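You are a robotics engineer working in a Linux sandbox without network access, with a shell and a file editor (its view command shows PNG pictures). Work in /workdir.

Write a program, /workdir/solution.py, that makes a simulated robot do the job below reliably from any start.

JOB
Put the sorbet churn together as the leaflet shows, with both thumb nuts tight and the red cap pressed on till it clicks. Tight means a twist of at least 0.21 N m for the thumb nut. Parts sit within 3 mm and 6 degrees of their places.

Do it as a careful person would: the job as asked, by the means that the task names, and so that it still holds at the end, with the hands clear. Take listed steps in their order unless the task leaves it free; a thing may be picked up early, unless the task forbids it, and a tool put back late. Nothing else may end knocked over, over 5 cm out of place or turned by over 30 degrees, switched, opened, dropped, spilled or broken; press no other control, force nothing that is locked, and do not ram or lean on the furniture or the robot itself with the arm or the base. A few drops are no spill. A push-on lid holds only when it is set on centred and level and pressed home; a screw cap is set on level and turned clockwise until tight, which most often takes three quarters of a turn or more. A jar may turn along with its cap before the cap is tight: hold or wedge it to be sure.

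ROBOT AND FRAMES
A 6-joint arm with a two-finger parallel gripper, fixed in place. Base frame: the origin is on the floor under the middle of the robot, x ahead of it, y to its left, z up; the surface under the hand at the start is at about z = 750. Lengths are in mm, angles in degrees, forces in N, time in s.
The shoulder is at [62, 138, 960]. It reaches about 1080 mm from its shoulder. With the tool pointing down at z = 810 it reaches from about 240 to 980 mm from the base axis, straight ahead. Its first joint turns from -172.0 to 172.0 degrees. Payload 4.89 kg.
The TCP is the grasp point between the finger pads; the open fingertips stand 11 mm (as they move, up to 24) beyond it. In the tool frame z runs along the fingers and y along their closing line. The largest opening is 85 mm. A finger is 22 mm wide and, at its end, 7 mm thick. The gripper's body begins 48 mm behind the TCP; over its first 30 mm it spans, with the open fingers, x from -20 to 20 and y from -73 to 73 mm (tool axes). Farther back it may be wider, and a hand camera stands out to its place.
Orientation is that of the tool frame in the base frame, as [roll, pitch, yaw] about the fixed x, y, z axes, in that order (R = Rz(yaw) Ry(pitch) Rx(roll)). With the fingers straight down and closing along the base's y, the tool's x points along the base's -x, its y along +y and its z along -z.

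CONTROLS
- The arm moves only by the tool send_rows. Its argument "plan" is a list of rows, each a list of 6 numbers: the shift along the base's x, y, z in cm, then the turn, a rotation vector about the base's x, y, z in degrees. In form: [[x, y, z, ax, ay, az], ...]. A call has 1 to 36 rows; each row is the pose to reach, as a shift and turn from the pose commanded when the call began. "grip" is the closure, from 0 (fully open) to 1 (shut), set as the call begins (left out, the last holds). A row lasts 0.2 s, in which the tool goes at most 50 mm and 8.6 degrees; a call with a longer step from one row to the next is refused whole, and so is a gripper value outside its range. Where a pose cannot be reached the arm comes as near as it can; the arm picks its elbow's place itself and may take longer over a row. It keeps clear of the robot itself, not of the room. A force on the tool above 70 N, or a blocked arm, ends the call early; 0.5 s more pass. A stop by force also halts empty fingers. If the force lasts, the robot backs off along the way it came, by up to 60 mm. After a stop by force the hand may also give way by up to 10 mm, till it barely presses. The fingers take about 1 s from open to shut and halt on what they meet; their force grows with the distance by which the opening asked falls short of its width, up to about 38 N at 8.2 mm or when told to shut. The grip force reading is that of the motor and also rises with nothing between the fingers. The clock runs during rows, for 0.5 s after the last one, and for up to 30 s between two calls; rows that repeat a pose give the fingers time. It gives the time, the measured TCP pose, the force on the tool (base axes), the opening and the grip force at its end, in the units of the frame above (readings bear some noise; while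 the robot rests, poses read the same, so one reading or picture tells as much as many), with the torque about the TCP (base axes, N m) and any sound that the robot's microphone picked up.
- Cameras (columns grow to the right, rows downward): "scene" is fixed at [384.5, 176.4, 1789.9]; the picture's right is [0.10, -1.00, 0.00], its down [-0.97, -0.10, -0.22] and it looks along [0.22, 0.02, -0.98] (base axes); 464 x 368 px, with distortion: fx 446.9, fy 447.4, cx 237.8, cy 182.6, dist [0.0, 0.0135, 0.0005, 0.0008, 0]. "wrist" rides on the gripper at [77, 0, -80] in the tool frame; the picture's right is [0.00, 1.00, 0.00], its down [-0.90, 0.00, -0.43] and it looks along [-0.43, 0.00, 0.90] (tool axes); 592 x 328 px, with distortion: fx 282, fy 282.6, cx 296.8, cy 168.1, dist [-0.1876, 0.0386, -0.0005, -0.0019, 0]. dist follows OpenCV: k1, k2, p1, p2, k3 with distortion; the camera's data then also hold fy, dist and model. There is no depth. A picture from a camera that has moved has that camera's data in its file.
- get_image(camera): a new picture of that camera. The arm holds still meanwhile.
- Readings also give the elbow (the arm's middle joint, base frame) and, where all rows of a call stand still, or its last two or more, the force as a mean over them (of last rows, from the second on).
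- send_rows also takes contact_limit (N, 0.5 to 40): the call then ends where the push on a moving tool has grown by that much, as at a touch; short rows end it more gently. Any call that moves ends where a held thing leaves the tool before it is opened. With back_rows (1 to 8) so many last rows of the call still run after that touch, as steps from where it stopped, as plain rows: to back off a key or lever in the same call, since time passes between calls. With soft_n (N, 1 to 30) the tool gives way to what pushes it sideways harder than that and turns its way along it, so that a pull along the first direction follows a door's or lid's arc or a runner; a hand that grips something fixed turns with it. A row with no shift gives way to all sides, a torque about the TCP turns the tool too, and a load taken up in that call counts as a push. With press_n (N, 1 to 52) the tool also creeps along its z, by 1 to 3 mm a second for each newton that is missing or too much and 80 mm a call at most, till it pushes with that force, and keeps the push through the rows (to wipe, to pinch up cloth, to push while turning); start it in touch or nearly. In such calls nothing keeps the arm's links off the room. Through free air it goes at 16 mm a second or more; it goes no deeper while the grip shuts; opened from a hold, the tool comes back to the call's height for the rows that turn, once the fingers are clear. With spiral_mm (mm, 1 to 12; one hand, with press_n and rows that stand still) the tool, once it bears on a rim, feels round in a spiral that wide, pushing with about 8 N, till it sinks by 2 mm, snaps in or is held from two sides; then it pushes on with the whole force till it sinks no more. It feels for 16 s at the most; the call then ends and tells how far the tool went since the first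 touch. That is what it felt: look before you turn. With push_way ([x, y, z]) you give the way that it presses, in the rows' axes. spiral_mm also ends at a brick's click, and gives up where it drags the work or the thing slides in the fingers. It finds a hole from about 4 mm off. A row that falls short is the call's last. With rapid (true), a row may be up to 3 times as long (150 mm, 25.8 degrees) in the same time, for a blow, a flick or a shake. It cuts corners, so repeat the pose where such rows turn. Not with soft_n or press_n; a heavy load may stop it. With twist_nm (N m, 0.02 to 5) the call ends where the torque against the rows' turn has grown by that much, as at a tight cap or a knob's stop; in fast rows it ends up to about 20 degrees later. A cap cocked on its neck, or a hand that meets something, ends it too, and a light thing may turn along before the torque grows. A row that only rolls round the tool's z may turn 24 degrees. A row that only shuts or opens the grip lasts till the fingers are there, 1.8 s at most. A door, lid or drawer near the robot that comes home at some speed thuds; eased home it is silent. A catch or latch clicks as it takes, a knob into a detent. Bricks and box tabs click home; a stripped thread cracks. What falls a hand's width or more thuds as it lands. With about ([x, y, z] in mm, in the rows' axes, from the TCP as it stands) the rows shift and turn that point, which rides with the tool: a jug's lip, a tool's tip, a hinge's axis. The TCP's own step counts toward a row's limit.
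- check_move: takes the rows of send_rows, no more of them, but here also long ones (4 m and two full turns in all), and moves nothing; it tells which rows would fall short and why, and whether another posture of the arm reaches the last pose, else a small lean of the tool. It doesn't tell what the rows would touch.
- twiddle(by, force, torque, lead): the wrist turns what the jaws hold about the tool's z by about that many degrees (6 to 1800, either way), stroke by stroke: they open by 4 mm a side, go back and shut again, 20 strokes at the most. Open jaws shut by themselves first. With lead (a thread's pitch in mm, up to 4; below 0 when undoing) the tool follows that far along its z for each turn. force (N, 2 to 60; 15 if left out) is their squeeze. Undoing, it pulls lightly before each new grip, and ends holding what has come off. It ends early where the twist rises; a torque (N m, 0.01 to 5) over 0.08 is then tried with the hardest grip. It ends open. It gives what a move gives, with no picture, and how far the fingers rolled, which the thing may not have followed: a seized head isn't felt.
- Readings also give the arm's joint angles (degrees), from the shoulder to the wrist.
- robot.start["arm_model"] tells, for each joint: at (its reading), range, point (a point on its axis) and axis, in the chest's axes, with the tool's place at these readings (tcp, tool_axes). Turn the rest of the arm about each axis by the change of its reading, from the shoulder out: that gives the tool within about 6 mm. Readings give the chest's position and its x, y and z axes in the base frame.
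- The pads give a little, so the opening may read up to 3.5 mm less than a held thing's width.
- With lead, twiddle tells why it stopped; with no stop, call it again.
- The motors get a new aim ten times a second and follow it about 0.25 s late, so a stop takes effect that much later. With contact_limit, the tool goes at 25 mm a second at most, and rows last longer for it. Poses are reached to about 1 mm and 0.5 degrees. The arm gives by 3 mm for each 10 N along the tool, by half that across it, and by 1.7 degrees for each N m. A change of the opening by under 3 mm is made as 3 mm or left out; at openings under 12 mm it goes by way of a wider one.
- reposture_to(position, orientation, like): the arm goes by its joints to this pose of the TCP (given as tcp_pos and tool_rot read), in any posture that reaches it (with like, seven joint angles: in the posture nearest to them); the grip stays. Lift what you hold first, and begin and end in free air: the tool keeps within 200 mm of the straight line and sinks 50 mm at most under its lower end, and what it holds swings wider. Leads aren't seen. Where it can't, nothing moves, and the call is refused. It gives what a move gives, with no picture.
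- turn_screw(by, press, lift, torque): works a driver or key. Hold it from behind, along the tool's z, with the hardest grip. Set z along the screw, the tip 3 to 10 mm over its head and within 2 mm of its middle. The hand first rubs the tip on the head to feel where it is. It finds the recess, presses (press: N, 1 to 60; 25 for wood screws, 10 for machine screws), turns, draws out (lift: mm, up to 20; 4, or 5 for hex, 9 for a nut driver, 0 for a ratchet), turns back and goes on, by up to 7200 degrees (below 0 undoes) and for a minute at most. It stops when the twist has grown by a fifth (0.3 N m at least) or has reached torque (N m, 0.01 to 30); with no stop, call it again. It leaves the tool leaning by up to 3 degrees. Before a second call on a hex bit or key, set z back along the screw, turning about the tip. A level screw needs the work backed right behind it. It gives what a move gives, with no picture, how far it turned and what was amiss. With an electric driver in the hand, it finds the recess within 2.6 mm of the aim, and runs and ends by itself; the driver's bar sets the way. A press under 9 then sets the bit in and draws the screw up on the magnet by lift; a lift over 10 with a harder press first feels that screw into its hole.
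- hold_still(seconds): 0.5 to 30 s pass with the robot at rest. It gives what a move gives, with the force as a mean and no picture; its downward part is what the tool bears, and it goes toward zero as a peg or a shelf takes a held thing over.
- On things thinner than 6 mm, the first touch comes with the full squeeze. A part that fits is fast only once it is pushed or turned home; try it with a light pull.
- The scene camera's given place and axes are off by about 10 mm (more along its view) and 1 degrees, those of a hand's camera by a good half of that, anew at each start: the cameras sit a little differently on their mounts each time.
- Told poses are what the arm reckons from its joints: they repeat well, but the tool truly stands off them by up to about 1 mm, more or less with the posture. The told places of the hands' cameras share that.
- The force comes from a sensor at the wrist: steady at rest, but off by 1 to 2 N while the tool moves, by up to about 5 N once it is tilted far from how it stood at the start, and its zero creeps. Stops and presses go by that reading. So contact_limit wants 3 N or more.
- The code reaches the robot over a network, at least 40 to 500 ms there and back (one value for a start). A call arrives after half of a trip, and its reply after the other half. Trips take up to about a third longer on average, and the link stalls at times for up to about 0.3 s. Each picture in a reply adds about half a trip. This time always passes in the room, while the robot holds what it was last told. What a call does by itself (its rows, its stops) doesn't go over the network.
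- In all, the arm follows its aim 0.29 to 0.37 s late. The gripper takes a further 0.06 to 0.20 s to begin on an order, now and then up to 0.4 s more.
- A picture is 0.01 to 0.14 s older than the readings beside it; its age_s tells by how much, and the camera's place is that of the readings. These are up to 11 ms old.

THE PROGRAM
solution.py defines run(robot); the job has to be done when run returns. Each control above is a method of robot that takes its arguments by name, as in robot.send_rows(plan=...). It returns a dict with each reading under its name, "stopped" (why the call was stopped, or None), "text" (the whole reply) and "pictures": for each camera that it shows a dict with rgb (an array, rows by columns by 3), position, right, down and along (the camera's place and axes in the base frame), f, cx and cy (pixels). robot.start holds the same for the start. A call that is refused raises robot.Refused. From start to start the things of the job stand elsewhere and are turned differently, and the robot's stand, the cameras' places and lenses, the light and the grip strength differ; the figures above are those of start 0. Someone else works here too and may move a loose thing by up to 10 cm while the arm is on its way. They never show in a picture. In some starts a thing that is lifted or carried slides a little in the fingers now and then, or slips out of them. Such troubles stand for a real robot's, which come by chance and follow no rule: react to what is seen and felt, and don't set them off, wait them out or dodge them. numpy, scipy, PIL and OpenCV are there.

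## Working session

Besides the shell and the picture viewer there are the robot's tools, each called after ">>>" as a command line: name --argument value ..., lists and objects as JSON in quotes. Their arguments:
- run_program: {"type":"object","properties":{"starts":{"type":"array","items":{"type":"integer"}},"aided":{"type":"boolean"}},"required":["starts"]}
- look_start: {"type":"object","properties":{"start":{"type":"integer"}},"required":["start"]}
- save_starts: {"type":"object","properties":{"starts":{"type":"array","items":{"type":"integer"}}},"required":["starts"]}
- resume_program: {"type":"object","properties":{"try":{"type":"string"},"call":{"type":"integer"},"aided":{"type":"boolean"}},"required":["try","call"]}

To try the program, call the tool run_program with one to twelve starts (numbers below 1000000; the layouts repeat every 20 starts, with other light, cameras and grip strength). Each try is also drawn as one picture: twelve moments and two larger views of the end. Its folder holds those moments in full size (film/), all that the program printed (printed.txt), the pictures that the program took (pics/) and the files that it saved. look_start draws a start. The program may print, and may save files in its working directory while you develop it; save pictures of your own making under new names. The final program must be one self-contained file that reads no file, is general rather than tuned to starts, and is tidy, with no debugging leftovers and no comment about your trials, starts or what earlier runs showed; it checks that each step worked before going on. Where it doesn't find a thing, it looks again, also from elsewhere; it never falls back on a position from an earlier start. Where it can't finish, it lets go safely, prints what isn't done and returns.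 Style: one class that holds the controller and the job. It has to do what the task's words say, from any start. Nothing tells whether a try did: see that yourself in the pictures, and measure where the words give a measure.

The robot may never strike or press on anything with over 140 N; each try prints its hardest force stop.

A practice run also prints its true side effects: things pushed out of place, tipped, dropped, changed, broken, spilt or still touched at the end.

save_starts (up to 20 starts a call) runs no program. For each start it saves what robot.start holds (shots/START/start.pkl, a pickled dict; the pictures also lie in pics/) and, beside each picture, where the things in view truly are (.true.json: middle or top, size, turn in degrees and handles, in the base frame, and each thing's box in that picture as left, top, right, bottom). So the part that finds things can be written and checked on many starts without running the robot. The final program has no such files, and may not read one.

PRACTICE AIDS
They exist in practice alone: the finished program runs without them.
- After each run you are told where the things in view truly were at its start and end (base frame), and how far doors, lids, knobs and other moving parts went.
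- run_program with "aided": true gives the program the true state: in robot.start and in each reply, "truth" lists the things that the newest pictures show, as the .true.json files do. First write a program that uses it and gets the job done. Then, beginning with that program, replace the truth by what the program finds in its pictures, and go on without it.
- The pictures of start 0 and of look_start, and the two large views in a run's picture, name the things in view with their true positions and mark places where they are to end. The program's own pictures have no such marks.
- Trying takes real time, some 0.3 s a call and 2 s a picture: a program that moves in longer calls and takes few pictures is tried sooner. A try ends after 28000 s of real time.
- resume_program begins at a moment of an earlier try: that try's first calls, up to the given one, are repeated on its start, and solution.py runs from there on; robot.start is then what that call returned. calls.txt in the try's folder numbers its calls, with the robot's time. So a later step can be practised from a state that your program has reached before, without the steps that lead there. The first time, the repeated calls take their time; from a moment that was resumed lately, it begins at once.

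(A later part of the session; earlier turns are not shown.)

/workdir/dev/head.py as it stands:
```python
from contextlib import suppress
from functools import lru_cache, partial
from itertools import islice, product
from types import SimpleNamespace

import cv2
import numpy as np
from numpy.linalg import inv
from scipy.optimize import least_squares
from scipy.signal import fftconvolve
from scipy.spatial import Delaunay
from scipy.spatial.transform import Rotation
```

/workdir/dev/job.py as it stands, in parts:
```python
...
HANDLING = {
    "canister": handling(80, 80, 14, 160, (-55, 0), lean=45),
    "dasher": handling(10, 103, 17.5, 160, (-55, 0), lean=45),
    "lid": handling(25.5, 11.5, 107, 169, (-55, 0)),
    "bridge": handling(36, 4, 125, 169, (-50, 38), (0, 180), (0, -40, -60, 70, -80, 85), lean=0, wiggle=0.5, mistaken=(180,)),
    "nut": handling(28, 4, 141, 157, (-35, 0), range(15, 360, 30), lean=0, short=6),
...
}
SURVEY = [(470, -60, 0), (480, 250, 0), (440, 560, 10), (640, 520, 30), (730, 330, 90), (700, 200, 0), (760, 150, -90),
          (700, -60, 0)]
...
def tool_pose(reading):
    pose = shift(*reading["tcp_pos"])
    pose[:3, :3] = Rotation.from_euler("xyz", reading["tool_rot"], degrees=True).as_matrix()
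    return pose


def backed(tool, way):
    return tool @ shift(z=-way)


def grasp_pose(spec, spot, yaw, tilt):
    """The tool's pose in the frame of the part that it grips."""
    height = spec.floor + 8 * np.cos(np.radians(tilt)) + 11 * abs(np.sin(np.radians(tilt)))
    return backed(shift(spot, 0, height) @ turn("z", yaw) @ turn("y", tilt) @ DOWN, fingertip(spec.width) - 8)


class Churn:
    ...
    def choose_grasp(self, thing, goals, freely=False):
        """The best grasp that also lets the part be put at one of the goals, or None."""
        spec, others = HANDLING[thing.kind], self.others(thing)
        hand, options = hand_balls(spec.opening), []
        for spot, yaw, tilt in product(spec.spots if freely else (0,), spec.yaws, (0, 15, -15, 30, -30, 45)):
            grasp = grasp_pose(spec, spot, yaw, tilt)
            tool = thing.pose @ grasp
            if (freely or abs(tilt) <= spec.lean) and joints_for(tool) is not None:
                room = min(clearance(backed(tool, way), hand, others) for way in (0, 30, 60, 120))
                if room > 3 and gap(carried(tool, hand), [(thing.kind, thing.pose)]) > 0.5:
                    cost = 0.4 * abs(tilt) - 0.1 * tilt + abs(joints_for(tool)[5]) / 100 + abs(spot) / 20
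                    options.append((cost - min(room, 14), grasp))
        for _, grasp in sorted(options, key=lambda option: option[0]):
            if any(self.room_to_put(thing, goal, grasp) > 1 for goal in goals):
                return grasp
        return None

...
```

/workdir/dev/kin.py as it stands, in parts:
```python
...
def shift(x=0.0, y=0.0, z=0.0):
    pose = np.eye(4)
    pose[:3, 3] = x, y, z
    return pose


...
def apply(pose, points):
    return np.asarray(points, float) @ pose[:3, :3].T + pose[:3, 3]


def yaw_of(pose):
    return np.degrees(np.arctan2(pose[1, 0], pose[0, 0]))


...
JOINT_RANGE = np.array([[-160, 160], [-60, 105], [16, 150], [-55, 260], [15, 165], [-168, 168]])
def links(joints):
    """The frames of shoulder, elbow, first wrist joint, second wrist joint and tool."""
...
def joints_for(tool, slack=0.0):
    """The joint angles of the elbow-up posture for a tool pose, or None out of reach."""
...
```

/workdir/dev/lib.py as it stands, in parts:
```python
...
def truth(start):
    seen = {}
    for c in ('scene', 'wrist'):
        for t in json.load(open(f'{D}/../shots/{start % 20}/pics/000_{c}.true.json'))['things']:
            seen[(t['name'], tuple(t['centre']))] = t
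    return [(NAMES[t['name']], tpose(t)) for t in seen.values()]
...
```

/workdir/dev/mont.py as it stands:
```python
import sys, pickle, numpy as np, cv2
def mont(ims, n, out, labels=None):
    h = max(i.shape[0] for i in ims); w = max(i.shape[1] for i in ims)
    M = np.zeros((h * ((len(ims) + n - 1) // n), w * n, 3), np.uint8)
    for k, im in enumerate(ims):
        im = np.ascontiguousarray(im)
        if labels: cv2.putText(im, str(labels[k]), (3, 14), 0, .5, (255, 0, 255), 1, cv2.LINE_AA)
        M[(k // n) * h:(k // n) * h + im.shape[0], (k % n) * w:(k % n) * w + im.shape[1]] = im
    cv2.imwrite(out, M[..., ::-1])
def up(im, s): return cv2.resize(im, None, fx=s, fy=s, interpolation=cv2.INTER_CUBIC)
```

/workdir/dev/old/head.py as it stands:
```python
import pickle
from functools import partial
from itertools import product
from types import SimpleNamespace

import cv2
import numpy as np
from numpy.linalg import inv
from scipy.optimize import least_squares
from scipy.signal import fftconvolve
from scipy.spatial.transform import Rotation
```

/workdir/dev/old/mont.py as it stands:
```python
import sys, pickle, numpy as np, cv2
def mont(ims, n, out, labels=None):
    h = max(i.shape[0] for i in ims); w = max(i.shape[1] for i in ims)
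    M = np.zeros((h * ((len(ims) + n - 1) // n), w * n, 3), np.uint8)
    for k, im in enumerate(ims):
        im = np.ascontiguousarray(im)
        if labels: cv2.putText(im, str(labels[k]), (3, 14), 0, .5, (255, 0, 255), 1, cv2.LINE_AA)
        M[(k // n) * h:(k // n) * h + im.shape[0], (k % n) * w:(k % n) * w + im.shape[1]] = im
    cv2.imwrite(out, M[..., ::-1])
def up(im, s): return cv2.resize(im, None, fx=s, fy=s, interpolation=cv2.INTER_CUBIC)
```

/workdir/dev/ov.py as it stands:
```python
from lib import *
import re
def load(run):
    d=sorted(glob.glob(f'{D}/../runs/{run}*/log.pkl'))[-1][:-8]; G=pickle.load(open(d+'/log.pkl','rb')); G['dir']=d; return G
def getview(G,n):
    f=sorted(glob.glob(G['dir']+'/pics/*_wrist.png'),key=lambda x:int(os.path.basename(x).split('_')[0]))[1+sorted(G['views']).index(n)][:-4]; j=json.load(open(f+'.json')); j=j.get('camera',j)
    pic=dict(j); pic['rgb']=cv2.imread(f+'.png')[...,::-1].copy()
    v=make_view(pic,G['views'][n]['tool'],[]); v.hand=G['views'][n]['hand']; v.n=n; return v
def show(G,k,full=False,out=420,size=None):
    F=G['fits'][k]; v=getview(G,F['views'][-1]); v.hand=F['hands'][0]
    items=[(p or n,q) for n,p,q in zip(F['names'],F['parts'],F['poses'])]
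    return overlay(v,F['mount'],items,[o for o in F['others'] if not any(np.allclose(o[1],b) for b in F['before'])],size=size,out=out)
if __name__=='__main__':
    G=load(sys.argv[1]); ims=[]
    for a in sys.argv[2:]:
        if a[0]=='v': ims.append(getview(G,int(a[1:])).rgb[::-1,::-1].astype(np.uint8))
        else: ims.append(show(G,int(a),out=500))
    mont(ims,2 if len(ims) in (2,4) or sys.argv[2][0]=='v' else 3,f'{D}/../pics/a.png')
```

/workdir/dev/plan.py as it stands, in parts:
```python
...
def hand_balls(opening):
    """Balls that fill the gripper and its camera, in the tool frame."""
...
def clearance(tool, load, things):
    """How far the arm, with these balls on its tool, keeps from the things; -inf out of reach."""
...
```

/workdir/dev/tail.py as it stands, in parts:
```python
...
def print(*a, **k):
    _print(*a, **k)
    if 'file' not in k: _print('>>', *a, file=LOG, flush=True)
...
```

```bash
cd /workdir/dev && cat t6.py t12.py t13.py; cat models.py; cat build.sh; cat tail.py
```

```text
from lib import *
import types
S=pickle.load(open('../shots/10/start.pkl','rb'))
class Mock:
    start=S
    def __init__(s): s.T=tool_pose(S); s.w=85; s.n=0
    def rd(s): return dict(tcp_pos=s.T[:3,3].copy(),tool_rot=Rotation.from_matrix(s.T[:3,:3]).as_euler('xyz',degrees=True),stopped=None,grip_width=s.w,ft_force=[0,0,0],text='',heard='snap',ft_torque=[0,0,0])
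    def send_rows(s,plan,grip=None,**k):
        P=[s.T]+[moved(s.T,np.array(r)*[10,10,10,1,1,1]) for r in plan]; s.n+=len(plan)
        for a,b in zip(P,P[1:]):
            d=between(a,b); assert np.linalg.norm(d[:3])<50 and np.linalg.norm(d[3:])<8.6,d
        s.T=P[-1]
        if grip is not None:
            w=85*(1-grip); s.w=w+9 if any(abs(w-max(h.width-10,0))<.01 for h in HANDLING.values()) else w
        return s.rd()
    Refused=KeyError
    def twiddle(s,**k): return {**s.rd(),'stopped':'torque asked for'}
    def get_image(s,camera): return dict(pictures=S['pictures'])
import lib
lib.settle_pose=lambda part,pose,*a,**k:(pose,1,1)
lib.search=lambda part,poses,*a,**k:poses[0]
lib.refine=lambda part,pose,*a,**k:(pose,1)
lib.fit=lambda items,views,mount,*a:([i[1] for i in items],mount,[1])
lib.make_view=lambda p,tool,o:SimpleNamespace(tool=tool,hand=[])
OUT=[]; lib.print=lambda *a:OUT.append(a[0]) if 'Not' in a[0] or 'again' in a[0] else 0
rel=Churn.set_down
def r2(s,t): OUT.append('setdown '+s.held.kind); rel(s,t)
Churn.set_down=r2
cg=Churn.choose_grasp
def c2(s,t,g,f=False):
    r=cg(s,t,g,f)
    if r is not None and abs(r[2,2])<0.99: OUT.append(f'{t.kind} {np.degrees(np.arccos(-r[2,2])):.0f} room {clearance(t.pose@r,hand_balls(HANDLING[t.kind].opening),s.others(t)):.0f}')
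    return r
Churn.choose_grasp=c2
for st in map(int,sys.argv[1:] or range(20)):
    m=Mock(); c=Churn(m); OUT.clear()
    c.things=[SimpleNamespace(kind=n,pose=p) for n,p in truth(st) if n!='leaflet']
    if len(c.things)<11: print(st,'incomplete',len(c.things)); continue
    c.take_stock=lambda:None
    c.look=lambda:SimpleNamespace(tool=c.tool,hand=[])
    t=time.time(); c.run(); print(st,OUT,round(time.time()-t),m.n)
from ov import *
G=load(sys.argv[1]); st=int(sys.argv[1].split('start')[1])
T=[(n,p) for n,p in truth(st) if n==sys.argv[4]]
prev=None
for n,name,kw,o in G['texts']:
    if name=='send_rows':
        if prev is not None and int(sys.argv[2])<=n<=int(sys.argv[3]) and len(kw['plan'])>3:
            P=[moved(prev,np.array(r)*[10,10,10,1,1,1]) for r in kw['plan']]
            c=[clearance(p,hand_balls(85),T) for p in P]
            print(n,' '.join(f'{x:.0f}' for x in c))
        prev=tool_pose(o)
from ov import *
G=load('019_start47'); T=truth(7)
for n,name,kw,o in G['texts']:
    if n in (37,38,41,55):
        tool=tool_pose(o); j=joints_for(tool); print(n,o['joint angles'],j.round(1),o['elbow'],o['tcp_pos'])
        sh,el,pi,ro,_=links(j); print(' elbow',el[:3,3].round(),'pitch',pi[:3,3].round(),'roll',ro[:3,3].round())
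        for nm,b in (('hand',carried(tool,hand_balls(85))),('fore',carried(el,FOREARM_BALLS)),('wrist',carried(pi,WRIST_BALLS))):
            for t in T:
                if t[0] in('pail','dasher'):
                    g=[gap(x[None],[t]) for x in b]; k=int(np.argmin(g))
                    if g[k]<40: print('  ',nm,t[0],round(g[k],1),b[k].round())
def ring(radius, x=0.0, corners=32, phase=0.0):
    angles = np.radians(phase + np.arange(corners) * 360 / corners)
    return np.c_[x + radius * np.cos(angles), radius * np.sin(angles)]


def oblong(x0, x1, half_width):
    return np.array([[x0, -half_width], [x1, -half_width], [x1, half_width], [x0, half_width]], float)


def square(side):
    return oblong(-side / 2, side / 2, side / 2)


def teeth(count, flank, phase):
    """A gear's outline from its flank, given as (radius, half thickness) from root to tip."""
    tooth = [(r, -half, 0) for r, half in flank] + [(r, half, 0) for r, half in flank[::-1]]
    return np.vstack([apply(turn("z", phase + k * 360 / count), tooth)[:, :2] for k in range(count)])


def contour(outline, z, spacing=1.5):
    """Points on a level outline, as rows of place and direction."""
    sides = np.roll(outline, -1, axis=0) - outline
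    lengths = np.linalg.norm(sides, axis=1)
    rows = []
    for start, side, length in zip(outline, sides, lengths):
        count = max(1, int(length / spacing))
        rows += [(*(start + side * (k + 0.5) / count), z, *side / length, 0) for k in range(count)]
    return np.array(rows)


def circle(radius, z, x=0.0):
    corners = int(np.clip(4 * radius, 16, 96))
    return contour(ring(radius / np.cos(np.pi / corners), x, corners), z, np.inf)


def uprights(corners, z0, z1):
    """Points on upright edges, as rows of place and direction."""
    heights = np.linspace(z0, z1, int(np.clip((z1 - z0) / 1.5, 3, 30)) + 2)[1:-1]
    return np.array([(x, y, z, 0, 0, 1) for x, y in corners for z in heights], float)


def prism(outline, z0, z1):
    """A convex upright solid, with its corners and its faces (rows of outward normal and offset)."""
    sides = np.roll(outline, -1, axis=0) - outline
    normals = np.c_[sides[:, 1], -sides[:, 0]] / np.linalg.norm(sides, axis=1)[:, None]
    walls = np.c_[normals, np.zeros(len(outline)), np.sum(normals * outline, axis=1)]
    return SimpleNamespace(faces=np.vstack([walls, [0, 0, -1, -z0], [0, 0, 1, z1]]),
                           corners=np.array([(x, y, z) for x, y in outline for z in (z0, z1)], float))


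def placed(solid, pose):
    normals = solid.faces[:, :3] @ pose[:3, :3].T
    return SimpleNamespace(faces=np.c_[normals, solid.faces[:, 3] + normals @ pose[:3, 3]], corners=apply(pose, solid.corners))


def drum(radius, z0, z1, x=0.0):
    return prism(ring(radius, x, 20), z0, z1)


def tube(inner, outer, z0, z1):
    inside, outside = ring(inner, corners=10), ring(outer / np.cos(np.pi / 14), corners=10)
    return [prism(np.array([inside[k - 1], outside[k - 1], outside[k], inside[k]]), z0, z1) for k in range(10)]


def dots(colour, z, places):
    return colour, np.c_[places, np.full(len(places), z)]


def model(edges, solids, rods=(), colours=(), symmetry=0):
    """A part in its own frame, foot at the origin.

    edges are its sharp edges, rods (radius, z0, z1, x, y) the cylinders whose outlines depend on the
    view, solids what hides things, colours the points of known colour, and symmetry the least turn
    that leaves it looking the same (0 if it is round).
    """
    size = max(np.linalg.norm(solid.corners, axis=1).max() for solid in solids)
    return SimpleNamespace(edges=np.vstack(edges), solids=solids, rods=rods, colours=colours, symmetry=symmetry, size=size)


def combined(members, symmetry=180):
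    """One model of upright parts that are given as (model, pose)."""
    return model([np.c_[apply(pose, part.edges[:, :3]), part.edges[:, 3:] @ pose[:3, :3].T] for part, pose in members],
                 [placed(solid, pose) for part, pose in members for solid in part.solids],
                 [(radius, z0 + pose[2, 3], z1 + pose[2, 3], *apply(pose, (x, y, 0))[:2])
                  for part, pose in members for radius, z0, z1, x, y in part.rods],
                 [(colour, apply(pose, points)) for part, pose in members for colour, points in part.colours], symmetry)


STUD_X, PIN_X, HANDLE_X, PITCH = 88.0, 44.0, 55.0, 1.0
LEAFLET_SLANT = 0.715
LEAFLET_UP = np.array([LEAFLET_SLANT, 1, 0]) / np.hypot(LEAFLET_SLANT, 1)
BRACKETS = oblong(74.7, 100, 13), oblong(-100, -74.7, 13)
PADDLES = oblong(5, 36.1, 1.6), oblong(-36.1, -5, 1.6)
PADDLES += tuple(paddle @ turn("z", 90)[:2, :2] for paddle in PADDLES)
LARGE_TEETH = teeth(24, [(26.8, 2.05), (29.4, 1.75), (31.95, 0.7)], 0)
SMALL_TEETH = teeth(12, [(12.1, 1.7), (14.8, 1.7), (17.1, 0.6)], 15)

MODELS = {
    "pail": model(
        [circle(74.9, 105), circle(66.8, 105)] + [contour(b, 124) for b in BRACKETS],
        [drum(66, 0, 45), drum(71, 45, 80)] + tube(68, 74, 80, 105) + [prism(b, 120, 124) for b in BRACKETS]
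        + [prism(oblong(x - 2, x + 2, 13), 72, 120) for x in (78, -78)] + [drum(3, 124, 157, x) for x in (STUD_X, -STUD_X)],
        [(3, 125, 155, x, 0) for x in (STUD_X, -STUD_X)],
        [dots("wood", 105, ring(71)), dots("green", 124, np.vstack([ring(8, x, 8) for x in (STUD_X, -STUD_X)]))], 180),
    "canister": model(
        [circle(40, 100), circle(38.4, 100), circle(40, 2)], [drum(40, 0, 100)], [(40, 3, 97, 0, 0)],
        [dots("grey", 100, ring(30)), dots("grey", 50, ring(20))]),
    "dasher": model(
        [contour(p, 80) for p in PADDLES] + [uprights(np.vstack([p[np.hypot(*p.T) > 30] for p in PADDLES]), 0, 80),
                                             contour(square(6.5), 143, 0.8), uprights(square(6.6), 123, 143)],
        [prism(p, 0, 80) for p in PADDLES] + [drum(5, 0, 123), prism(square(6.6), 123, 143), drum(2.3, 143, 151)],
        [(5, 82, 122, 0, 0), (2.3, 143, 150, 0, 0)],
        [dots("grey", 80, ring(20)), dots("busy", 40, ring(18))], 90),
    "lid": model(
        [circle(43, 10), circle(13, 23.5), circle(5.7, 23.8)],
        [drum(37, 0, 7), drum(43, 7, 10), drum(13, 10, 23.6)], [(12.9, 11, 23, 0, 0)],
        [dots("blue", 10, np.vstack([ring(24), ring(38)]))]),
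    "bridge": model(
        [contour(oblong(-103, 103, 18), 15.8, 3), contour(oblong(-103, 103, 18), 9, 6), circle(5.7, 16),
         circle(3.45, 16, STUD_X), circle(3.45, 16, -STUD_X)],
        [prism(oblong(-103, 103, 18), 8.9, 15.9), drum(3.1, 16, 46, PIN_X)], [(3.1, 17, 42, PIN_X, 0)],
        [dots("green", 16, contour(oblong(-98, 98, 13), 16, 10)[:, :2])], 360),
    "nut": model(
        [contour(ring(14.05, corners=12), 15.3), contour(ring(13.9, corners=12), 5.5), circle(3.15, 15.8)],
        [drum(8, 0, 5.5), prism(ring(14, corners=12), 5.5, 15.4)], [(13.6, 6, 15, 0, 0)],
        [dots("black", 16, np.vstack([ring(7, corners=8), ring(11, corners=16)]))], 30),
    "large gear": model(
        [contour(LARGE_TEETH, 8), contour(LARGE_TEETH, 0.5), circle(12, 19.6), contour(square(7.5), 20, 0.6)],
        [drum(28, 0, 8), drum(12, 8, 19.7)], [(11.8, 9, 19, 0, 0)],
        [dots("brass", 8, np.vstack([ring(18), ring(24)]))], 90),
    "cap": model(
        [circle(9, 11.9), circle(8.75, 0.3)], [drum(8.9, 0, 12.2)], [(8.8, 1, 11, 0, 0)],
        [dots("red", 12, np.vstack([ring(3, corners=4), ring(6, corners=12)]))]),
    "small gear": model(
        [contour(SMALL_TEETH, 8), contour(SMALL_TEETH, 0.3), circle(10, 35.9), contour(square(9.75), 55.6, 0.8),
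         uprights(square(9.8), 36, 55)],
        [drum(13.5, 0, 8), drum(10, 8, 36), prism(square(9.8), 36, 55.7)], [(9.9, 9, 35, 0, 0)],
        [dots("busy", 8, ring(13, corners=12)), dots("grey", 36, ring(7, corners=12)), dots("busy", 36, ring(7))], 90),
    "crank": model(
        [circle(12.25, 16.5), circle(12.2, 0), contour(square(10.5), 17, 0.8), contour(oblong(8, 63.5, 7), 5.5),
         contour(oblong(8, 63.5, 6.8), 0.3)],
        [drum(12.3, 0, 16.6), prism(oblong(8, 63.5, 6.9), 0, 5.6), drum(7, 7, 24, HANDLE_X), drum(10, 24, 43, HANDLE_X)],
        [(12.15, 1, 15, 0, 0), (10, 30, 40, HANDLE_X, 0)],
        [dots("green", 16, ring(9.5, corners=12)), dots("green", 6, [(x, 0) for x in range(16, 40, 3)]),
         dots("wood", 42, ring(5, HANDLE_X, 10))], 360),
    "leaflet": model(
        [np.array([(LEAFLET_SLANT * y, y, z, *LEAFLET_UP) for y in range(10, 260, 6) for z in (-210, 210)]),
         np.array([(LEAFLET_SLANT * 2, 2, z, 0, 0, 1) for z in range(-205, 206, 10)])],
        [prism(np.array([[0.0, 0], [200, 0], [LEAFLET_SLANT * 265, 265]]), -210, 210)]),
}


def fingertip(opening):
    """How far the fingertips stand beyond the TCP."""
    return np.sqrt(57.1 ** 2 - (opening / 2 - 4.9) ** 2) - 32


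def fingers(opening):
    """The solids of both fingers in the tool frame."""
    y, z = opening / 2, fingertip(opening)
    boxes = [(11.5, y, y + 8, z - 38, z), (9, y + 7, y + 15, z - 45, z - 8), (18, y, y + 32, z - 62, z - 33),
             (20, 0, 73, -80, -48)]
    return [prism(side * np.array([[-half, y0], [half, y0], [half, y1], [-half, y1]]), z0, z1)
            for half, y0, y1, z0, z1 in boxes for side in (1, -1)]
#!/bin/bash
cd /workdir/dev
{ cat head.py; for f in kin models vision detect plan job; do echo; echo; cat $f.py; done; [ "$1" = final ] || { cat tail.py; [ -n "$1" ] && cat $1; }; } > ../solution.py
python3 -m py_compile ../solution.py && wc -l ../solution.py


# ---- dev tail ----
import pickle, time, traceback, sys
LOG = open('log.txt', 'w'); VIEWS = []; FITS = []
def _f(p): return ' '.join(f'{v:.1f}' for v in np.r_[p[:3, 3], Rotation.from_matrix(p[:3, :3]).as_euler('xyz', degrees=True)])
def _v(a, n=1): return ','.join(f'{v:.{n}f}' for v in a)
def L(*a): print(*a, file=LOG, flush=True)
class Proxy:
    def __init__(s, r): s.r = r; s.start = r.start; s.Refused = r.Refused; s.n = 0; s.job = None; s.texts = []
    def __getattr__(s, name):
        def call(**kw):
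            out = getattr(s.r, name)(**kw); s.n += 1
            s.texts.append((s.n, name, kw, {k: v for k, v in out.items() if k != 'pictures'}))
            if name != 'get_image':
                o = {k: (round(v, 2) if isinstance(v, float) else v) for k, v in kw.items() if k != 'plan'}
                pl = f"{len(kw['plan'])}r[{_v(np.array(kw['plan'][-1]) * [10, 10, 10, 1, 1, 1])}]" if 'plan' in kw else name
                extra = ' | '.join(l for l in out['text'].split('\n') if l.split(':')[0] not in ('time', 'tcp_pos', 'tool_rot', 'ft_force', 'ft_torque', 'grip_width', 'grip_force', 'joint angles', 'elbow', 'chest position', 'chest axes'))
                L(f"#{s.n} t{out.get('time')} {pl} {o or ''} p={_v(out['tcp_pos'])} r={_v(out['tool_rot'])} F={_v(out['ft_force'])} T={_v(out['ft_torque'], 2)} w={out['grip_width']} {extra}")
            return out
        return call
def _name(part): return next((k for k, m in MODELS.items() if m is part), 'whole')
_make_view, _fit = make_view, fit
def make_view(picture, tool, opening):
    v = _make_view(picture, tool, opening); v.n = PROXY.n; VIEWS.append(SimpleNamespace(n=v.n, tool=v.tool, hand=v.hand))
    L(f'view {v.n} cam-in-tool {_f(inv(tool) @ camera_pose(picture))}'); return v
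def fit(items, views, mount, others=(), mount_spread=(0,) * 6):
    out = _fit(items, views, mount, others, mount_spread)
    FITS.append(dict(names=[_name(i[0]) for i in items], parts=[i[0] if _name(i[0]) == 'whole' else None for i in items], before=[i[1] for i in items], poses=out[0], mount=out[1], shares=out[2], views=[v.n for v in views], others=list(others), hands=[v.hand for v in views[-1:]]))
    if len(items) == 1 and not any(mount_spread): L(f"fit{len(FITS) - 1} {_name(items[0][0])} v{[v.n for v in views][-3:]} {_f(out[0][0])} d={_v(between(items[0][1], out[0][0]))} s={out[2][0]:.2f}")
    else: L(f"fit{len(FITS) - 1} mount {_f(out[1])} s={_v(out[2], 2)}")
    return out
_print = print
def print(*a, **k):
    _print(*a, **k)
    if 'file' not in k: _print('>>', *a, file=LOG, flush=True)
def _trace(name):
    f = getattr(Churn, name)
    def g(self, *a, **k):
        L('==', name, *[x.kind for x in a if hasattr(x, 'kind')]); return f(self, *a, **k)
    setattr(Churn, name, g)
for _n in ('pick', 'fit_part', 'insert', 'calibrate', 'screw', 'look_again', 'set_down', 'let_go', 'bring', 'press', 'check_seated', 'leave', 'square_up', 'draw_out'):
    if hasattr(Churn, _n): _trace(_n)
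_ho = Churn.height_over
def height_over(self, goal):
    if sys._getframe(1).f_code.co_name == 'feel_way_in' and getattr(self, '_last', None) != PROXY.n and self.reading['stopped']: self._last = PROXY.n; L('HEIGHT', self.held.kind, _v(between(goal, self.tool @ self.in_hand)))
    return _ho(self, goal)
Churn.height_over = height_over
_lh = Churn.locate_held
def locate_held(self, *a):
    b = self.in_hand; r = _lh(self, *a)
    if r: L('SLID', self.held.kind, _f(inv(b) @ self.in_hand))
    return r
Churn.locate_held = locate_held
_run = run
def run(robot):
    global PROXY
    PROXY = Proxy(robot)
    try: _run(PROXY)
    except Exception: L(traceback.format_exc()); _print('CRASH', traceback.format_exc()[-600:])
    import resource; L('RSS', resource.getrusage(resource.RUSAGE_SELF).ru_maxrss // 1024, 'cpu', round(time.process_time()))
    pickle.dump(dict(views={v.n: dict(tool=v.tool, hand=v.hand) for v in VIEWS}, fits=FITS, texts=PROXY.texts), open('log.pkl', 'wb'))
```

View /workdir/dev/pics/a.png

```text
The path /workdir/dev/pics/a.png does not exist. Please provide a valid path.
```

```bash
cd /workdir/dev && cat > t14.py <<'E'
from ov import *
G=load('019_start47'); T=truth(7)
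for n,p in T: print(n,p[:3,3].round(),round(yaw_of(p)))
pail=[p for n,p in T if n=='pail'][0]
for n,name,kw,o in G['texts']:
    if n in (37,38,41,55):
        tool=tool_pose(o); j=joints_for(tool); print(n,o['joint angles'],j.round(1),o['tcp_pos'])
        sh,el,pi,ro,_=links(j)
        for x in (88,-88):
            s=apply(pail,(x,0,157)); print('  stud',s.round(),'in forearm',apply(inv(el),s).round(),'in pitch',apply(inv(pi),s).round())
E
python3 t14.py; ls /workdir/pics; ./lg 019_start47 '#33 ' '#58 ' 170
```

```text
pail [815. 281. 750.] -90
canister [968. 491. 750.] -22
dasher [646. 280. 750.] 158
lid [765. 472. 750.] -13
bridge [625. -37. 750.] 86
large gear [849. 103. 750.] 92
small gear [727. -50. 750.] 83
crank [761. 128. 750.] -172
nut [708.  43. 750.] -72
nut [ 728. -133.  750.] -179
cap [864. -16. 750.] -57
37 [25.1, 78.4, 0.0, 25.1, 145.9, 107.4, -161.6] [  25.1   78.1   25.6  146.2  107.4 -161.6] [963.4, 491.6, 852.5]
  stud [815. 193. 907.] in forearm [  54. -146.  373.] in pitch [ -56. -146.  -14.]
  stud [815. 369. 907.] in forearm [ 37.  14. 446.] in pitch [ -1.  14. -65.]
38 [25.1, 78.4, 0.0, 25.1, 145.9, 107.7, -161.8] [  25.1   78.3   25.3  146.   107.6 -161.8] [963.7, 491.0, 851.4]
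  stud [815. 193. 907.] in forearm [  53. -146.  372.] in pitch [ -55. -146.  -13.]
  stud [815. 369. 907.] in forearm [ 36.  14. 445.] in pitch [ -0.  14. -64.]
41 [25.1, 77.0, 0.0, 25.6, 144.8, 107.5, -161.7] [  25.1   77.    25.5  144.7  107.5 -161.7] [963.3, 490.7, 867.3]
  stud [815. 193. 907.] in forearm [  69. -145.  375.] in pitch [ -66. -145.  -26.]
  stud [815. 369. 907.] in forearm [ 53.  14. 448.] in pitch [-11.  14. -76.]
55 [18.4, 46.8, 0.0, 88.3, 174.4, 114.6, -153.0] [  18.4   46.8   88.3  174.4  114.6 -153. ] [811.6, 285.1, 865.9]
  stud [815. 193. 907.] in forearm [-89. -55. 573.] in pitch [ 106.  -55. -172.]
  stud [815. 369. 907.] in forearm [-128.  112.  613.] in pitch [ 149.  112. -207.]
a.png
b.png
c.png
d.png
m_scene0.png
m_scene1.png
m_wrist0.png
m_wrist1.png
```

```bash
cd /workdir/dev && cat lg; grep -nE '^#(3[0-9]|4[0-9]) |^==|^fit.* (canister|whole|pail)' ../runs/019_start47/log.txt | sed -n 1,75p | cut -c1-230 | tail -48
```

```text
#!/bin/bash
# lg run from to : compact log
f=$(ls -d /workdir/runs/$1*/log.txt | tail -1)
sed -n "/$2/,/$3/p" $f | grep -v '^view' | sed -E 's/ ?mean force: \[[^]]*\]( \|)?//; s/ ?joints allow a turn about the tool.s z of: \[[^]]*\]( \|)?//; s/-0\.0([],])/0\1/g; s/([[,])0\.0([],])/\10\2/g; s/([[,])0\.0([],])/\10\2/g; s/ t[0-9.]+ / /; s/\{.contact_limit.: ([0-9.]+)\}/cl\1/; s/,0,0,0\]/]/; s/stopped in row ([0-9]+): the force on the tool (has )?/STOP\1 /' | grep -v -E '^#[0-9]+ 2r\[0,0,0\]  p' | cut -c1-${4:-200}
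135:== bring pail
136:#42 t119.8 17r[-189.8,-198.4,164.4,-0.1,-0.3,-15.3]  p=773.6,292.6,1031.2 r=-180.0,-45.2,-15.5 F=1.0,-2.1,-2.2 T=0.22,0.07,0.20 w=79.5 mean force: [0.0, -2.72, -2.46] | joints allow a turn about the tool's z of: [330.0, -20.0]
138:fit90 whole v[43] 777.1 291.6 1027.5 -0.0 -0.1 164.5 d=0.1,-0.0,-0.2,-0.0,-0.0,-0.0 s=0.79
139:fit91 whole v[43] 777.1 291.6 1027.4 -0.0 0.0 164.5 d=0.1,-0.0,0.5,-0.0,-0.1,-0.0 s=0.79
140:fit92 whole v[43] 814.7 283.4 750.0 0.0 0.0 87.7 d=0.1,2.2,0.0,0.0,0.0,-0.5 s=0.45
141:fit93 pail v[43] 814.7 283.7 750.0 0.0 0.0 87.7 d=0.0,0.3,0.0,0.0,0.0,0.0 s=0.55
142:#44 t121.8 3r[37.4,-7.6,-7.8,0.0,0.0,-1.9]  p=810.9,284.8,1023.4 r=180.0,-45.2,-17.0 F=0.4,-2.0,-2.3 T=0.19,-0.01,0.19 w=79.5 mean force: [1.15, -2.04, -2.07] | joints allow a turn about the tool's z of: [320.0, -20.0]
143:== insert
145:fit94 whole v[45] 814.3 283.7 1019.8 -0.0 -0.1 163.1 d=0.0,-0.0,-0.0,-0.0,-0.0,-0.0 s=0.78
146:fit95 whole v[45] 814.3 283.7 1019.8 -0.0 -0.1 163.1 d=0.0,-0.0,0.7,-0.0,-0.0,-0.0 s=0.78
147:#46 t123.6 2r[-0.0,0.0,-9.0,0.0,0.0,-0.0]  p=810.9,284.7,1014.9 r=180.0,-45.2,-17.0 F=1.2,-2.2,-2.2 T=0.21,0.09,0.21 w=79.5 joints allow a turn about the tool's z of: [320.0, -20.0]
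148:#47 t125.0 3r[0.1,0.1,-0.1,-0.0,-0.0,-0.1]  p=811.0,284.9,1014.8 r=-180.0,-45.2,-17.5 F=0.4,-2.3,-2.1 T=0.22,0.02,0.23 w=79.5 joints allow a turn about the tool's z of: [320.0, -20.0]
149:#48 t129.9 20r[0.0,0.0,-23.9,0.0,0.0,0.0] {'contact_limit': 4} p=811.5,284.7,991.0 r=-180.0,-45.2,-17.5 F=0.9,-2.2,-2.1 T=0.21,0.07,0.20 w=79.5 joints allow a turn about the tool's z of: [320.0, -20.0]
150:#49 t134.8 20r[0.0,0.0,-23.9,0.0,0.0,0.0] {'contact_limit': 4} p=811.4,284.6,966.9 r=-180.0,-45.2,-17.5 F=0.6,-2.4,-1.7 T=0.26,0.07,0.24 w=79.5 joints allow a turn about the tool's z of: [320.0, -20.0]
157:== let_go
161:== check_seated canister
166:fit96 canister v[61] 812.8 284.9 764.1 0.0 0.0 -17.5 d=-1.5,0.7,0.1,0.0,0.0,0.0 s=0.93
167:== fit_part dasher pail
168:== pick dasher
185:fit101 whole v[73] 646.3 280.0 861.2 -0.0 -0.0 8.1 d=0.2,-0.5,0.0,0.0,-0.0,-0.2 s=0.78
186:fit102 whole v[73] 646.2 280.4 860.8 -0.1 -0.1 8.4 d=0.1,-0.1,0.4,-0.1,-0.1,0.1 s=0.62
188:== bring pail
191:fit103 whole v[76] 830.6 336.7 1040.7 0.1 0.0 73.0 d=0.0,0.0,-0.1,0.1,0.0,0.0 s=0.81
192:fit104 whole v[76] 830.6 336.7 1040.5 0.1 -0.0 73.0 d=0.0,0.1,-0.3,0.1,-0.0,0.0 s=0.80
193:fit105 whole v[76] 812.3 284.4 750.0 0.0 0.0 87.1 d=-0.5,0.7,0.0,0.0,0.0,-0.6 s=0.64
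194:fit106 pail v[76] 812.0 284.5 750.0 0.0 0.0 87.1 d=-0.3,0.0,0.0,0.0,0.0,-0.0 s=0.81
196:== insert
198:fit107 whole v[78] 812.2 284.5 1033.2 0.3 0.1 27.5 d=-0.0,-0.0,-0.0,-0.0,0.0,-0.0 s=0.75
199:fit108 whole v[78] 812.2 284.5 1033.1 0.3 0.1 27.5 d=0.0,0.0,-0.1,-0.0,0.1,-0.0 s=0.75
215:== let_go
219:== check_seated dasher
225:== fit_part lid dasher
226:== pick lid
242:fit114 whole v[110] 765.0 472.4 769.4 -0.0 0.0 30.0 d=-0.0,-0.0,0.0,0.0,0.0,0.0 s=0.76
243:fit115 whole v[110] 765.0 472.4 769.4 -0.0 -0.3 30.0 d=-0.0,-0.0,0.0,0.2,-0.3,0.0 s=0.75
245:== bring dasher
248:fit116 whole v[113] 865.1 295.7 958.6 -0.0 -0.1 12.0 d=-0.0,0.0,-0.1,0.0,-0.1,0.0 s=0.73
249:fit117 whole v[113] 865.1 295.7 958.6 -0.0 -0.3 12.0 d=0.0,0.0,-0.1,0.1,-0.4,0.0 s=0.70
250:fit118 whole v[113] 812.6 284.5 750.0 0.0 0.0 85.3 d=-0.4,0.1,0.0,0.0,0.0,0.2 s=0.68
253:== insert
255:fit120 whole v[115] 811.6 284.7 950.1 -0.0 -0.2 10.4 d=-0.0,-0.0,-0.0,0.0,-0.1,0.0 s=0.75
256:fit121 whole v[115] 811.6 284.7 950.1 -0.0 -0.3 10.4 d=-0.0,-0.0,-0.0,0.0,-0.2,0.0 s=0.74
262:== let_go
266:== check_seated lid
272:== fit_part bridge pail
273:== pick bridge
294:fit131 whole v[138] 625.4 -36.7 762.4 0.0 -0.1 -93.8 d=0.0,-0.0,0.0,-0.0,0.0,0.1 s=0.67
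295:fit132 whole v[138] 625.4 -36.6 762.7 0.0 -0.3 -93.8 d=0.0,0.0,0.3,-0.2,0.0,0.1 s=0.70
```

View /workdir/pics/a.png

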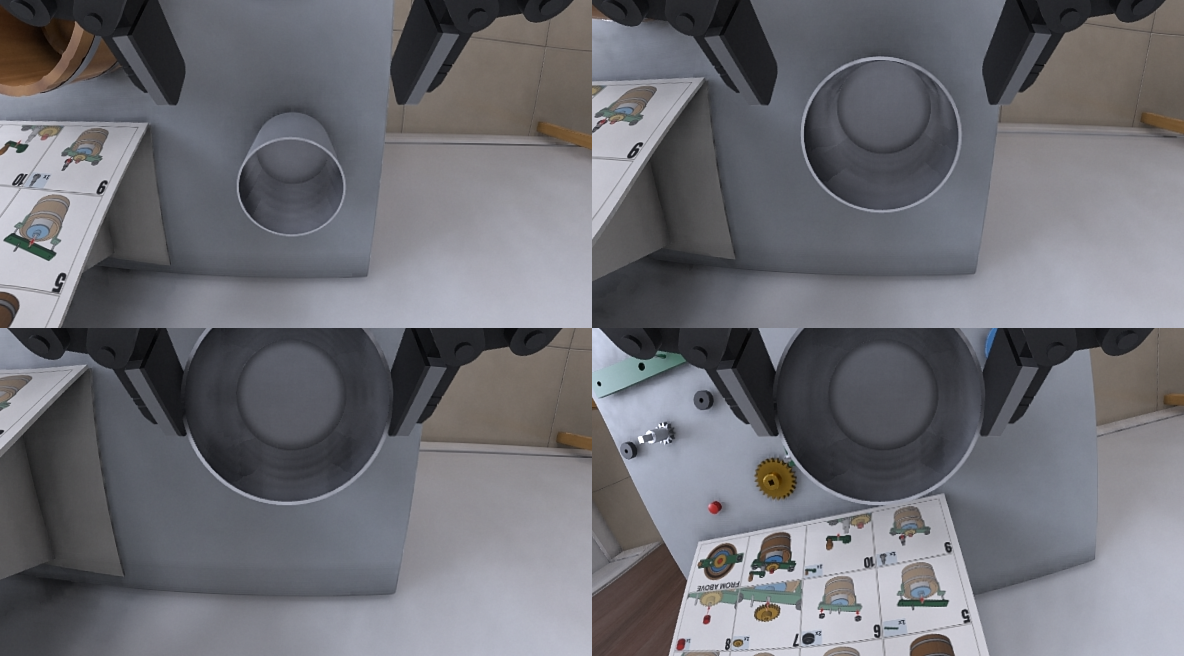

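```bash
cd /workdir/dev && cat lib.py | head -40; cat > t15.py <<'E'
from lib import *
import lib
lib.JOINT_RANGE[2,0]=8
T=truth(7); can=[p for n,p in T if n=='canister'][0]; others=[t for t in T if t[0]!='canister']
print([ (n,p[:3,3].round()) for n,p in T if n=='leaflet'])
spec=HANDLING['canister']; hand=hand_balls(85)
base=shift(*can[:3,3])
for tilt in (30,35,40,45,50,55):
    row=[]
    for yaw in range(-20,90,8):
        best=None
        for t,y in ((tilt,yaw+180),(-tilt,yaw)):
            tool=base@grasp_pose(spec,0,y,t); j=joints_for(tool)
            if j is not None: best=(min(clearance(backed(tool,w),hand,others) for w in (0,30,60,120)),clearance(tool,hand,others),j[2],t); break
        row.append('   -      ' if best is None else f'{best[0]:3.0f}/{best[1]:3.0f}e{best[2]:2.0f}')
    print(tilt,' '.join(row))
E
python3 t15.py
```

```text
import os, sys, json, glob, time, pickle
D = os.path.dirname(os.path.abspath(__file__))
for f in ('head', 'kin', 'models', 'vision', 'detect', 'plan', 'job'):
    if os.path.exists(f'{D}/{f}.py'): exec(compile(open(f'{D}/{f}.py').read(), f'{D}/{f}.py', 'exec'))
from mont import mont, up
from tri import loadpics
NAMES = {'churn pail': 'pail', 'churn canister': 'canister', 'churn dasher': 'dasher', 'canister lid': 'lid', 'gear bridge': 'bridge', 'thumb nut': 'nut', 'shaft cap': 'cap', 'churn crank': 'crank', 'large gear': 'large gear', 'small gear': 'small gear', 'leaflet': 'leaflet'}
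TOLD = shift(77, 0, -79.4); _a = np.radians(25.45)
TOLD[:3, :3] = np.array([[0, 1, 0], [-np.cos(_a), 0, -np.sin(_a)], [-np.sin(_a), 0, np.cos(_a)]]).T
def truth(start):
    seen = {}
    for c in ('scene', 'wrist'):
        for t in json.load(open(f'{D}/../shots/{start % 20}/pics/000_{c}.true.json'))['things']:
            seen[(t['name'], tuple(t['centre']))] = t
    return [(NAMES[t['name']], tpose(t)) for t in seen.values()]
def tpose(t):
    p = shift(*t['centre'][:2], t['foot_top_z'][0]) @ turn('z', t['yaw'])
    return p @ shift(-26.5) if t['name'] == 'churn crank' else p
def overlay(view, mount, items, others=(), size=None, out=400):
    px = []
    for name, pose in items:
        pts, _ = visible_edges(MODELS[name] if isinstance(name, str) else name, pose, view, mount, others)
        px.append(project(view.lens, apply(inv(view.tool @ mount) @ pose, pts)))
    px = np.vstack(px)
    c = (px.min(0) + px.max(0)) / 2 if len(px) else np.array([296, 164]); size = size or (max(np.ptp(px, axis=0)) + 24 if len(px) else 300)
    s = out / size; M = np.array([[-s, 0, out / 2 + s * c[0]], [0, -s, out / 2 + s * c[1]]])
    im = cv2.warpAffine(view.rgb, M, (out, out), flags=cv2.INTER_CUBIC).clip(0, 255).astype(np.uint8)
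    for q in px @ M[:, :2].T + M[:, 2]: cv2.circle(im, (int(q[0] * 16), int(q[1] * 16)), 14, (255, 0, 255), -1, cv2.LINE_AA, 4)
    return im
def fmt(p):
    return np.r_[p[:3, 3], Rotation.from_matrix(p[:3, :3]).as_euler('xyz', degrees=True)].round(2)
np.set_printoptions(suppress=True, linewidth=200)
[]
30    -          -          -          -          -        40/ 40e 8  33/ 33e11  42/ 42e10    -          -          -          -          -          -      
35    -          -          -        15/ 15e12  22/ 22e19  27/ 27e23  26/ 26e24  29/ 29e24  23/ 23e22  22/ 22e17    -          -          -          -      
40    -          -        -5/ -5e13   0/  0e22  10/ 10e27  16/ 16e30  15/ 15e32   9/  9e31   1/  1e30  -2/ -2e26   3/  3e20    -          -          -      
45    -          -       -19/-19e20 -12/-12e28   1/  1e33   8/  8e35   8/  8e37  -9/ -9e36 -21/-21e35 -25/-25e31 -20/-20e26  -8/ -8e17    -          -      
50    -       -29/-29e11 -29/-29e24 -20/-20e31  -6/ -6e36  -1/ -1e39  -3/ -3e40 -24/-24e40 -41/-41e38 -49/-49e35 -42/-42e30 -26/-26e22    -          -      
55    -       -30/-30e13 -30/-30e26 -28/-28e33 -26/-26e38 -24/-24e41 -24/-24e42 -35/-35e42 -53/-53e40 -71/-71e37 -58/-58e32 -39/-39e25 -19/-19e12    -      
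```

```bash
cd /workdir/dev && sed -i 's/spec.yaws, (0, 15, -15, 30, -30, 45)):/spec.yaws, TILTS):/' job.py && sed -i 's/^SURVEY = /TILTS = (0, 15, -15, 25, 30, -30, 35, 40, 45)\nSURVEY = /' job.py && sed -i 's/^STUD_X, PIN_X, HANDLE_X, PITCH = 88.0, 44.0/STUD_X, PIN_X, HANDLE_X, PITCH = 88.0, 44.6/' models.py && (python3 t6.py 0 1 2 3 4 5 6 7 8 9 & python3 t6.py 10 11 12 13 14 15 16 17 18 19; wait)
```

```text
10 [] 4 1569
11 ['dasher 15 room 50'] 4 1576
12 [] 4 1548
13 ['canister 15 room 50'] 4 1597
14 ['canister 15 room 50', 'setdown bridge'] 6 1676
15 ['canister 15 room 50', 'dasher 15 room 50'] 3 1583
16 ['canister 15 room 50'] 3 1586
17 ['cap 40 room 14', 'setdown cap'] 6 1679
18 ['canister 25 room 50', 'small gear 15 room 8'] 3 1645
19 ['dasher 15 room 50', 'nut 15 room 23', 'setdown nut'] 6 1742
0 ['canister 15 room 42', 'dasher 15 room 50', 'setdown bridge'] 6 1703
1 ['dasher 15 room 50', 'setdown bridge'] 5 1705
2 ['dasher 25 room 50', 'setdown bridge', 'small gear 15 room 6'] 6 1731
3 ['canister 15 room 50', 'setdown bridge'] 6 1687
4 ['canister 15 room 50'] 3 1606
5 ['dasher 15 room 50'] 3 1623
6 ['canister 15 room 32', 'dasher 15 room 50', 'cap 15 room 15', 'small gear 15 room 12'] 4 1633
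7 ['canister 35 room 22', 'crank 15 room 18'] 3 1627
8 ['canister 25 room 29', 'dasher 25 room 50', 'cap 15 room 14'] 4 1625
9 ['canister 15 room 16', 'dasher 25 room 50'] 5 1615
```

```bash
cd /workdir/dev && cat > t16.py <<'E'
from lib import *
import lib
T=truth(17)
for n,p in T: print(n,p[:3,3].round(),round(yaw_of(p)))
cap=[p for n,p in T if n=='cap'][0]; pail=[p for n,p in T if n=='pail'][0]
others=[t for t in T if t[0] in('pail','small gear','crank')]+[(k,pail@shift(x,0,HANDLING[k].seat)) for k,x in(('canister',0),('dasher',0),('bridge',0),('large gear',0),('nut',88),('nut',-88))]
spec=HANDLING['cap']; hand=hand_balls(spec.opening); base=shift(*cap[:3,3])
for tilt in (0,15,-15,30):
    row=[]
    for yaw in range(0,360,15):
        tool=base@grasp_pose(spec,0,yaw,tilt); j=joints_for(tool)
        row.append('  -' if j is None else f'{min(clearance(backed(tool,w),hand,others) for w in (0,30,60,120)):3.0f}')
    print(tilt,' '.join(row))
E
python3 t16.py
```

```text
pail [697. 107. 750.] -92
canister [847. 334. 750.] -101
dasher [724. 334. 750.] -46
lid [685. 456. 750.] 84
bridge [568. 192. 750.] -99
large gear [799. -57. 750.] 98
small gear [564. -98. 750.] -139
crank [ 680. -193.  750.] 106
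nut [546.  -4. 750.] -153
nut [603. -36. 750.] 172
cap [724. -24. 750.] -119
0 -17 -17 -23 -17 -17 -17 -17 -20 -20 -20 -19   - -17 -17 -23 -17 -17 -17 -17 -25 -25 -25 -18 -17
15   1  -5 -10 -12 -22 -23 -32 -40 -44 -40 -33   - -22 -17  -8   2   1  -2 -12 -22 -24 -22 -18  -7
-15 -22 -17  -8  -4  -5  -4  -2   1  -2  -6  -5   - -inf  -5 -10 -12 -22 -23 -32 -40 -44 -40 -33 -25
30   6  -1 -12 -13 -18 -19 -32 -39 -39 -39 -34   - -14   0   1  -0  -2  -4  -4  -3  -3  -1   1   3
```

```bash
cd /workdir/dev && ./build.sh
```

```text
1360 ../solution.py
```

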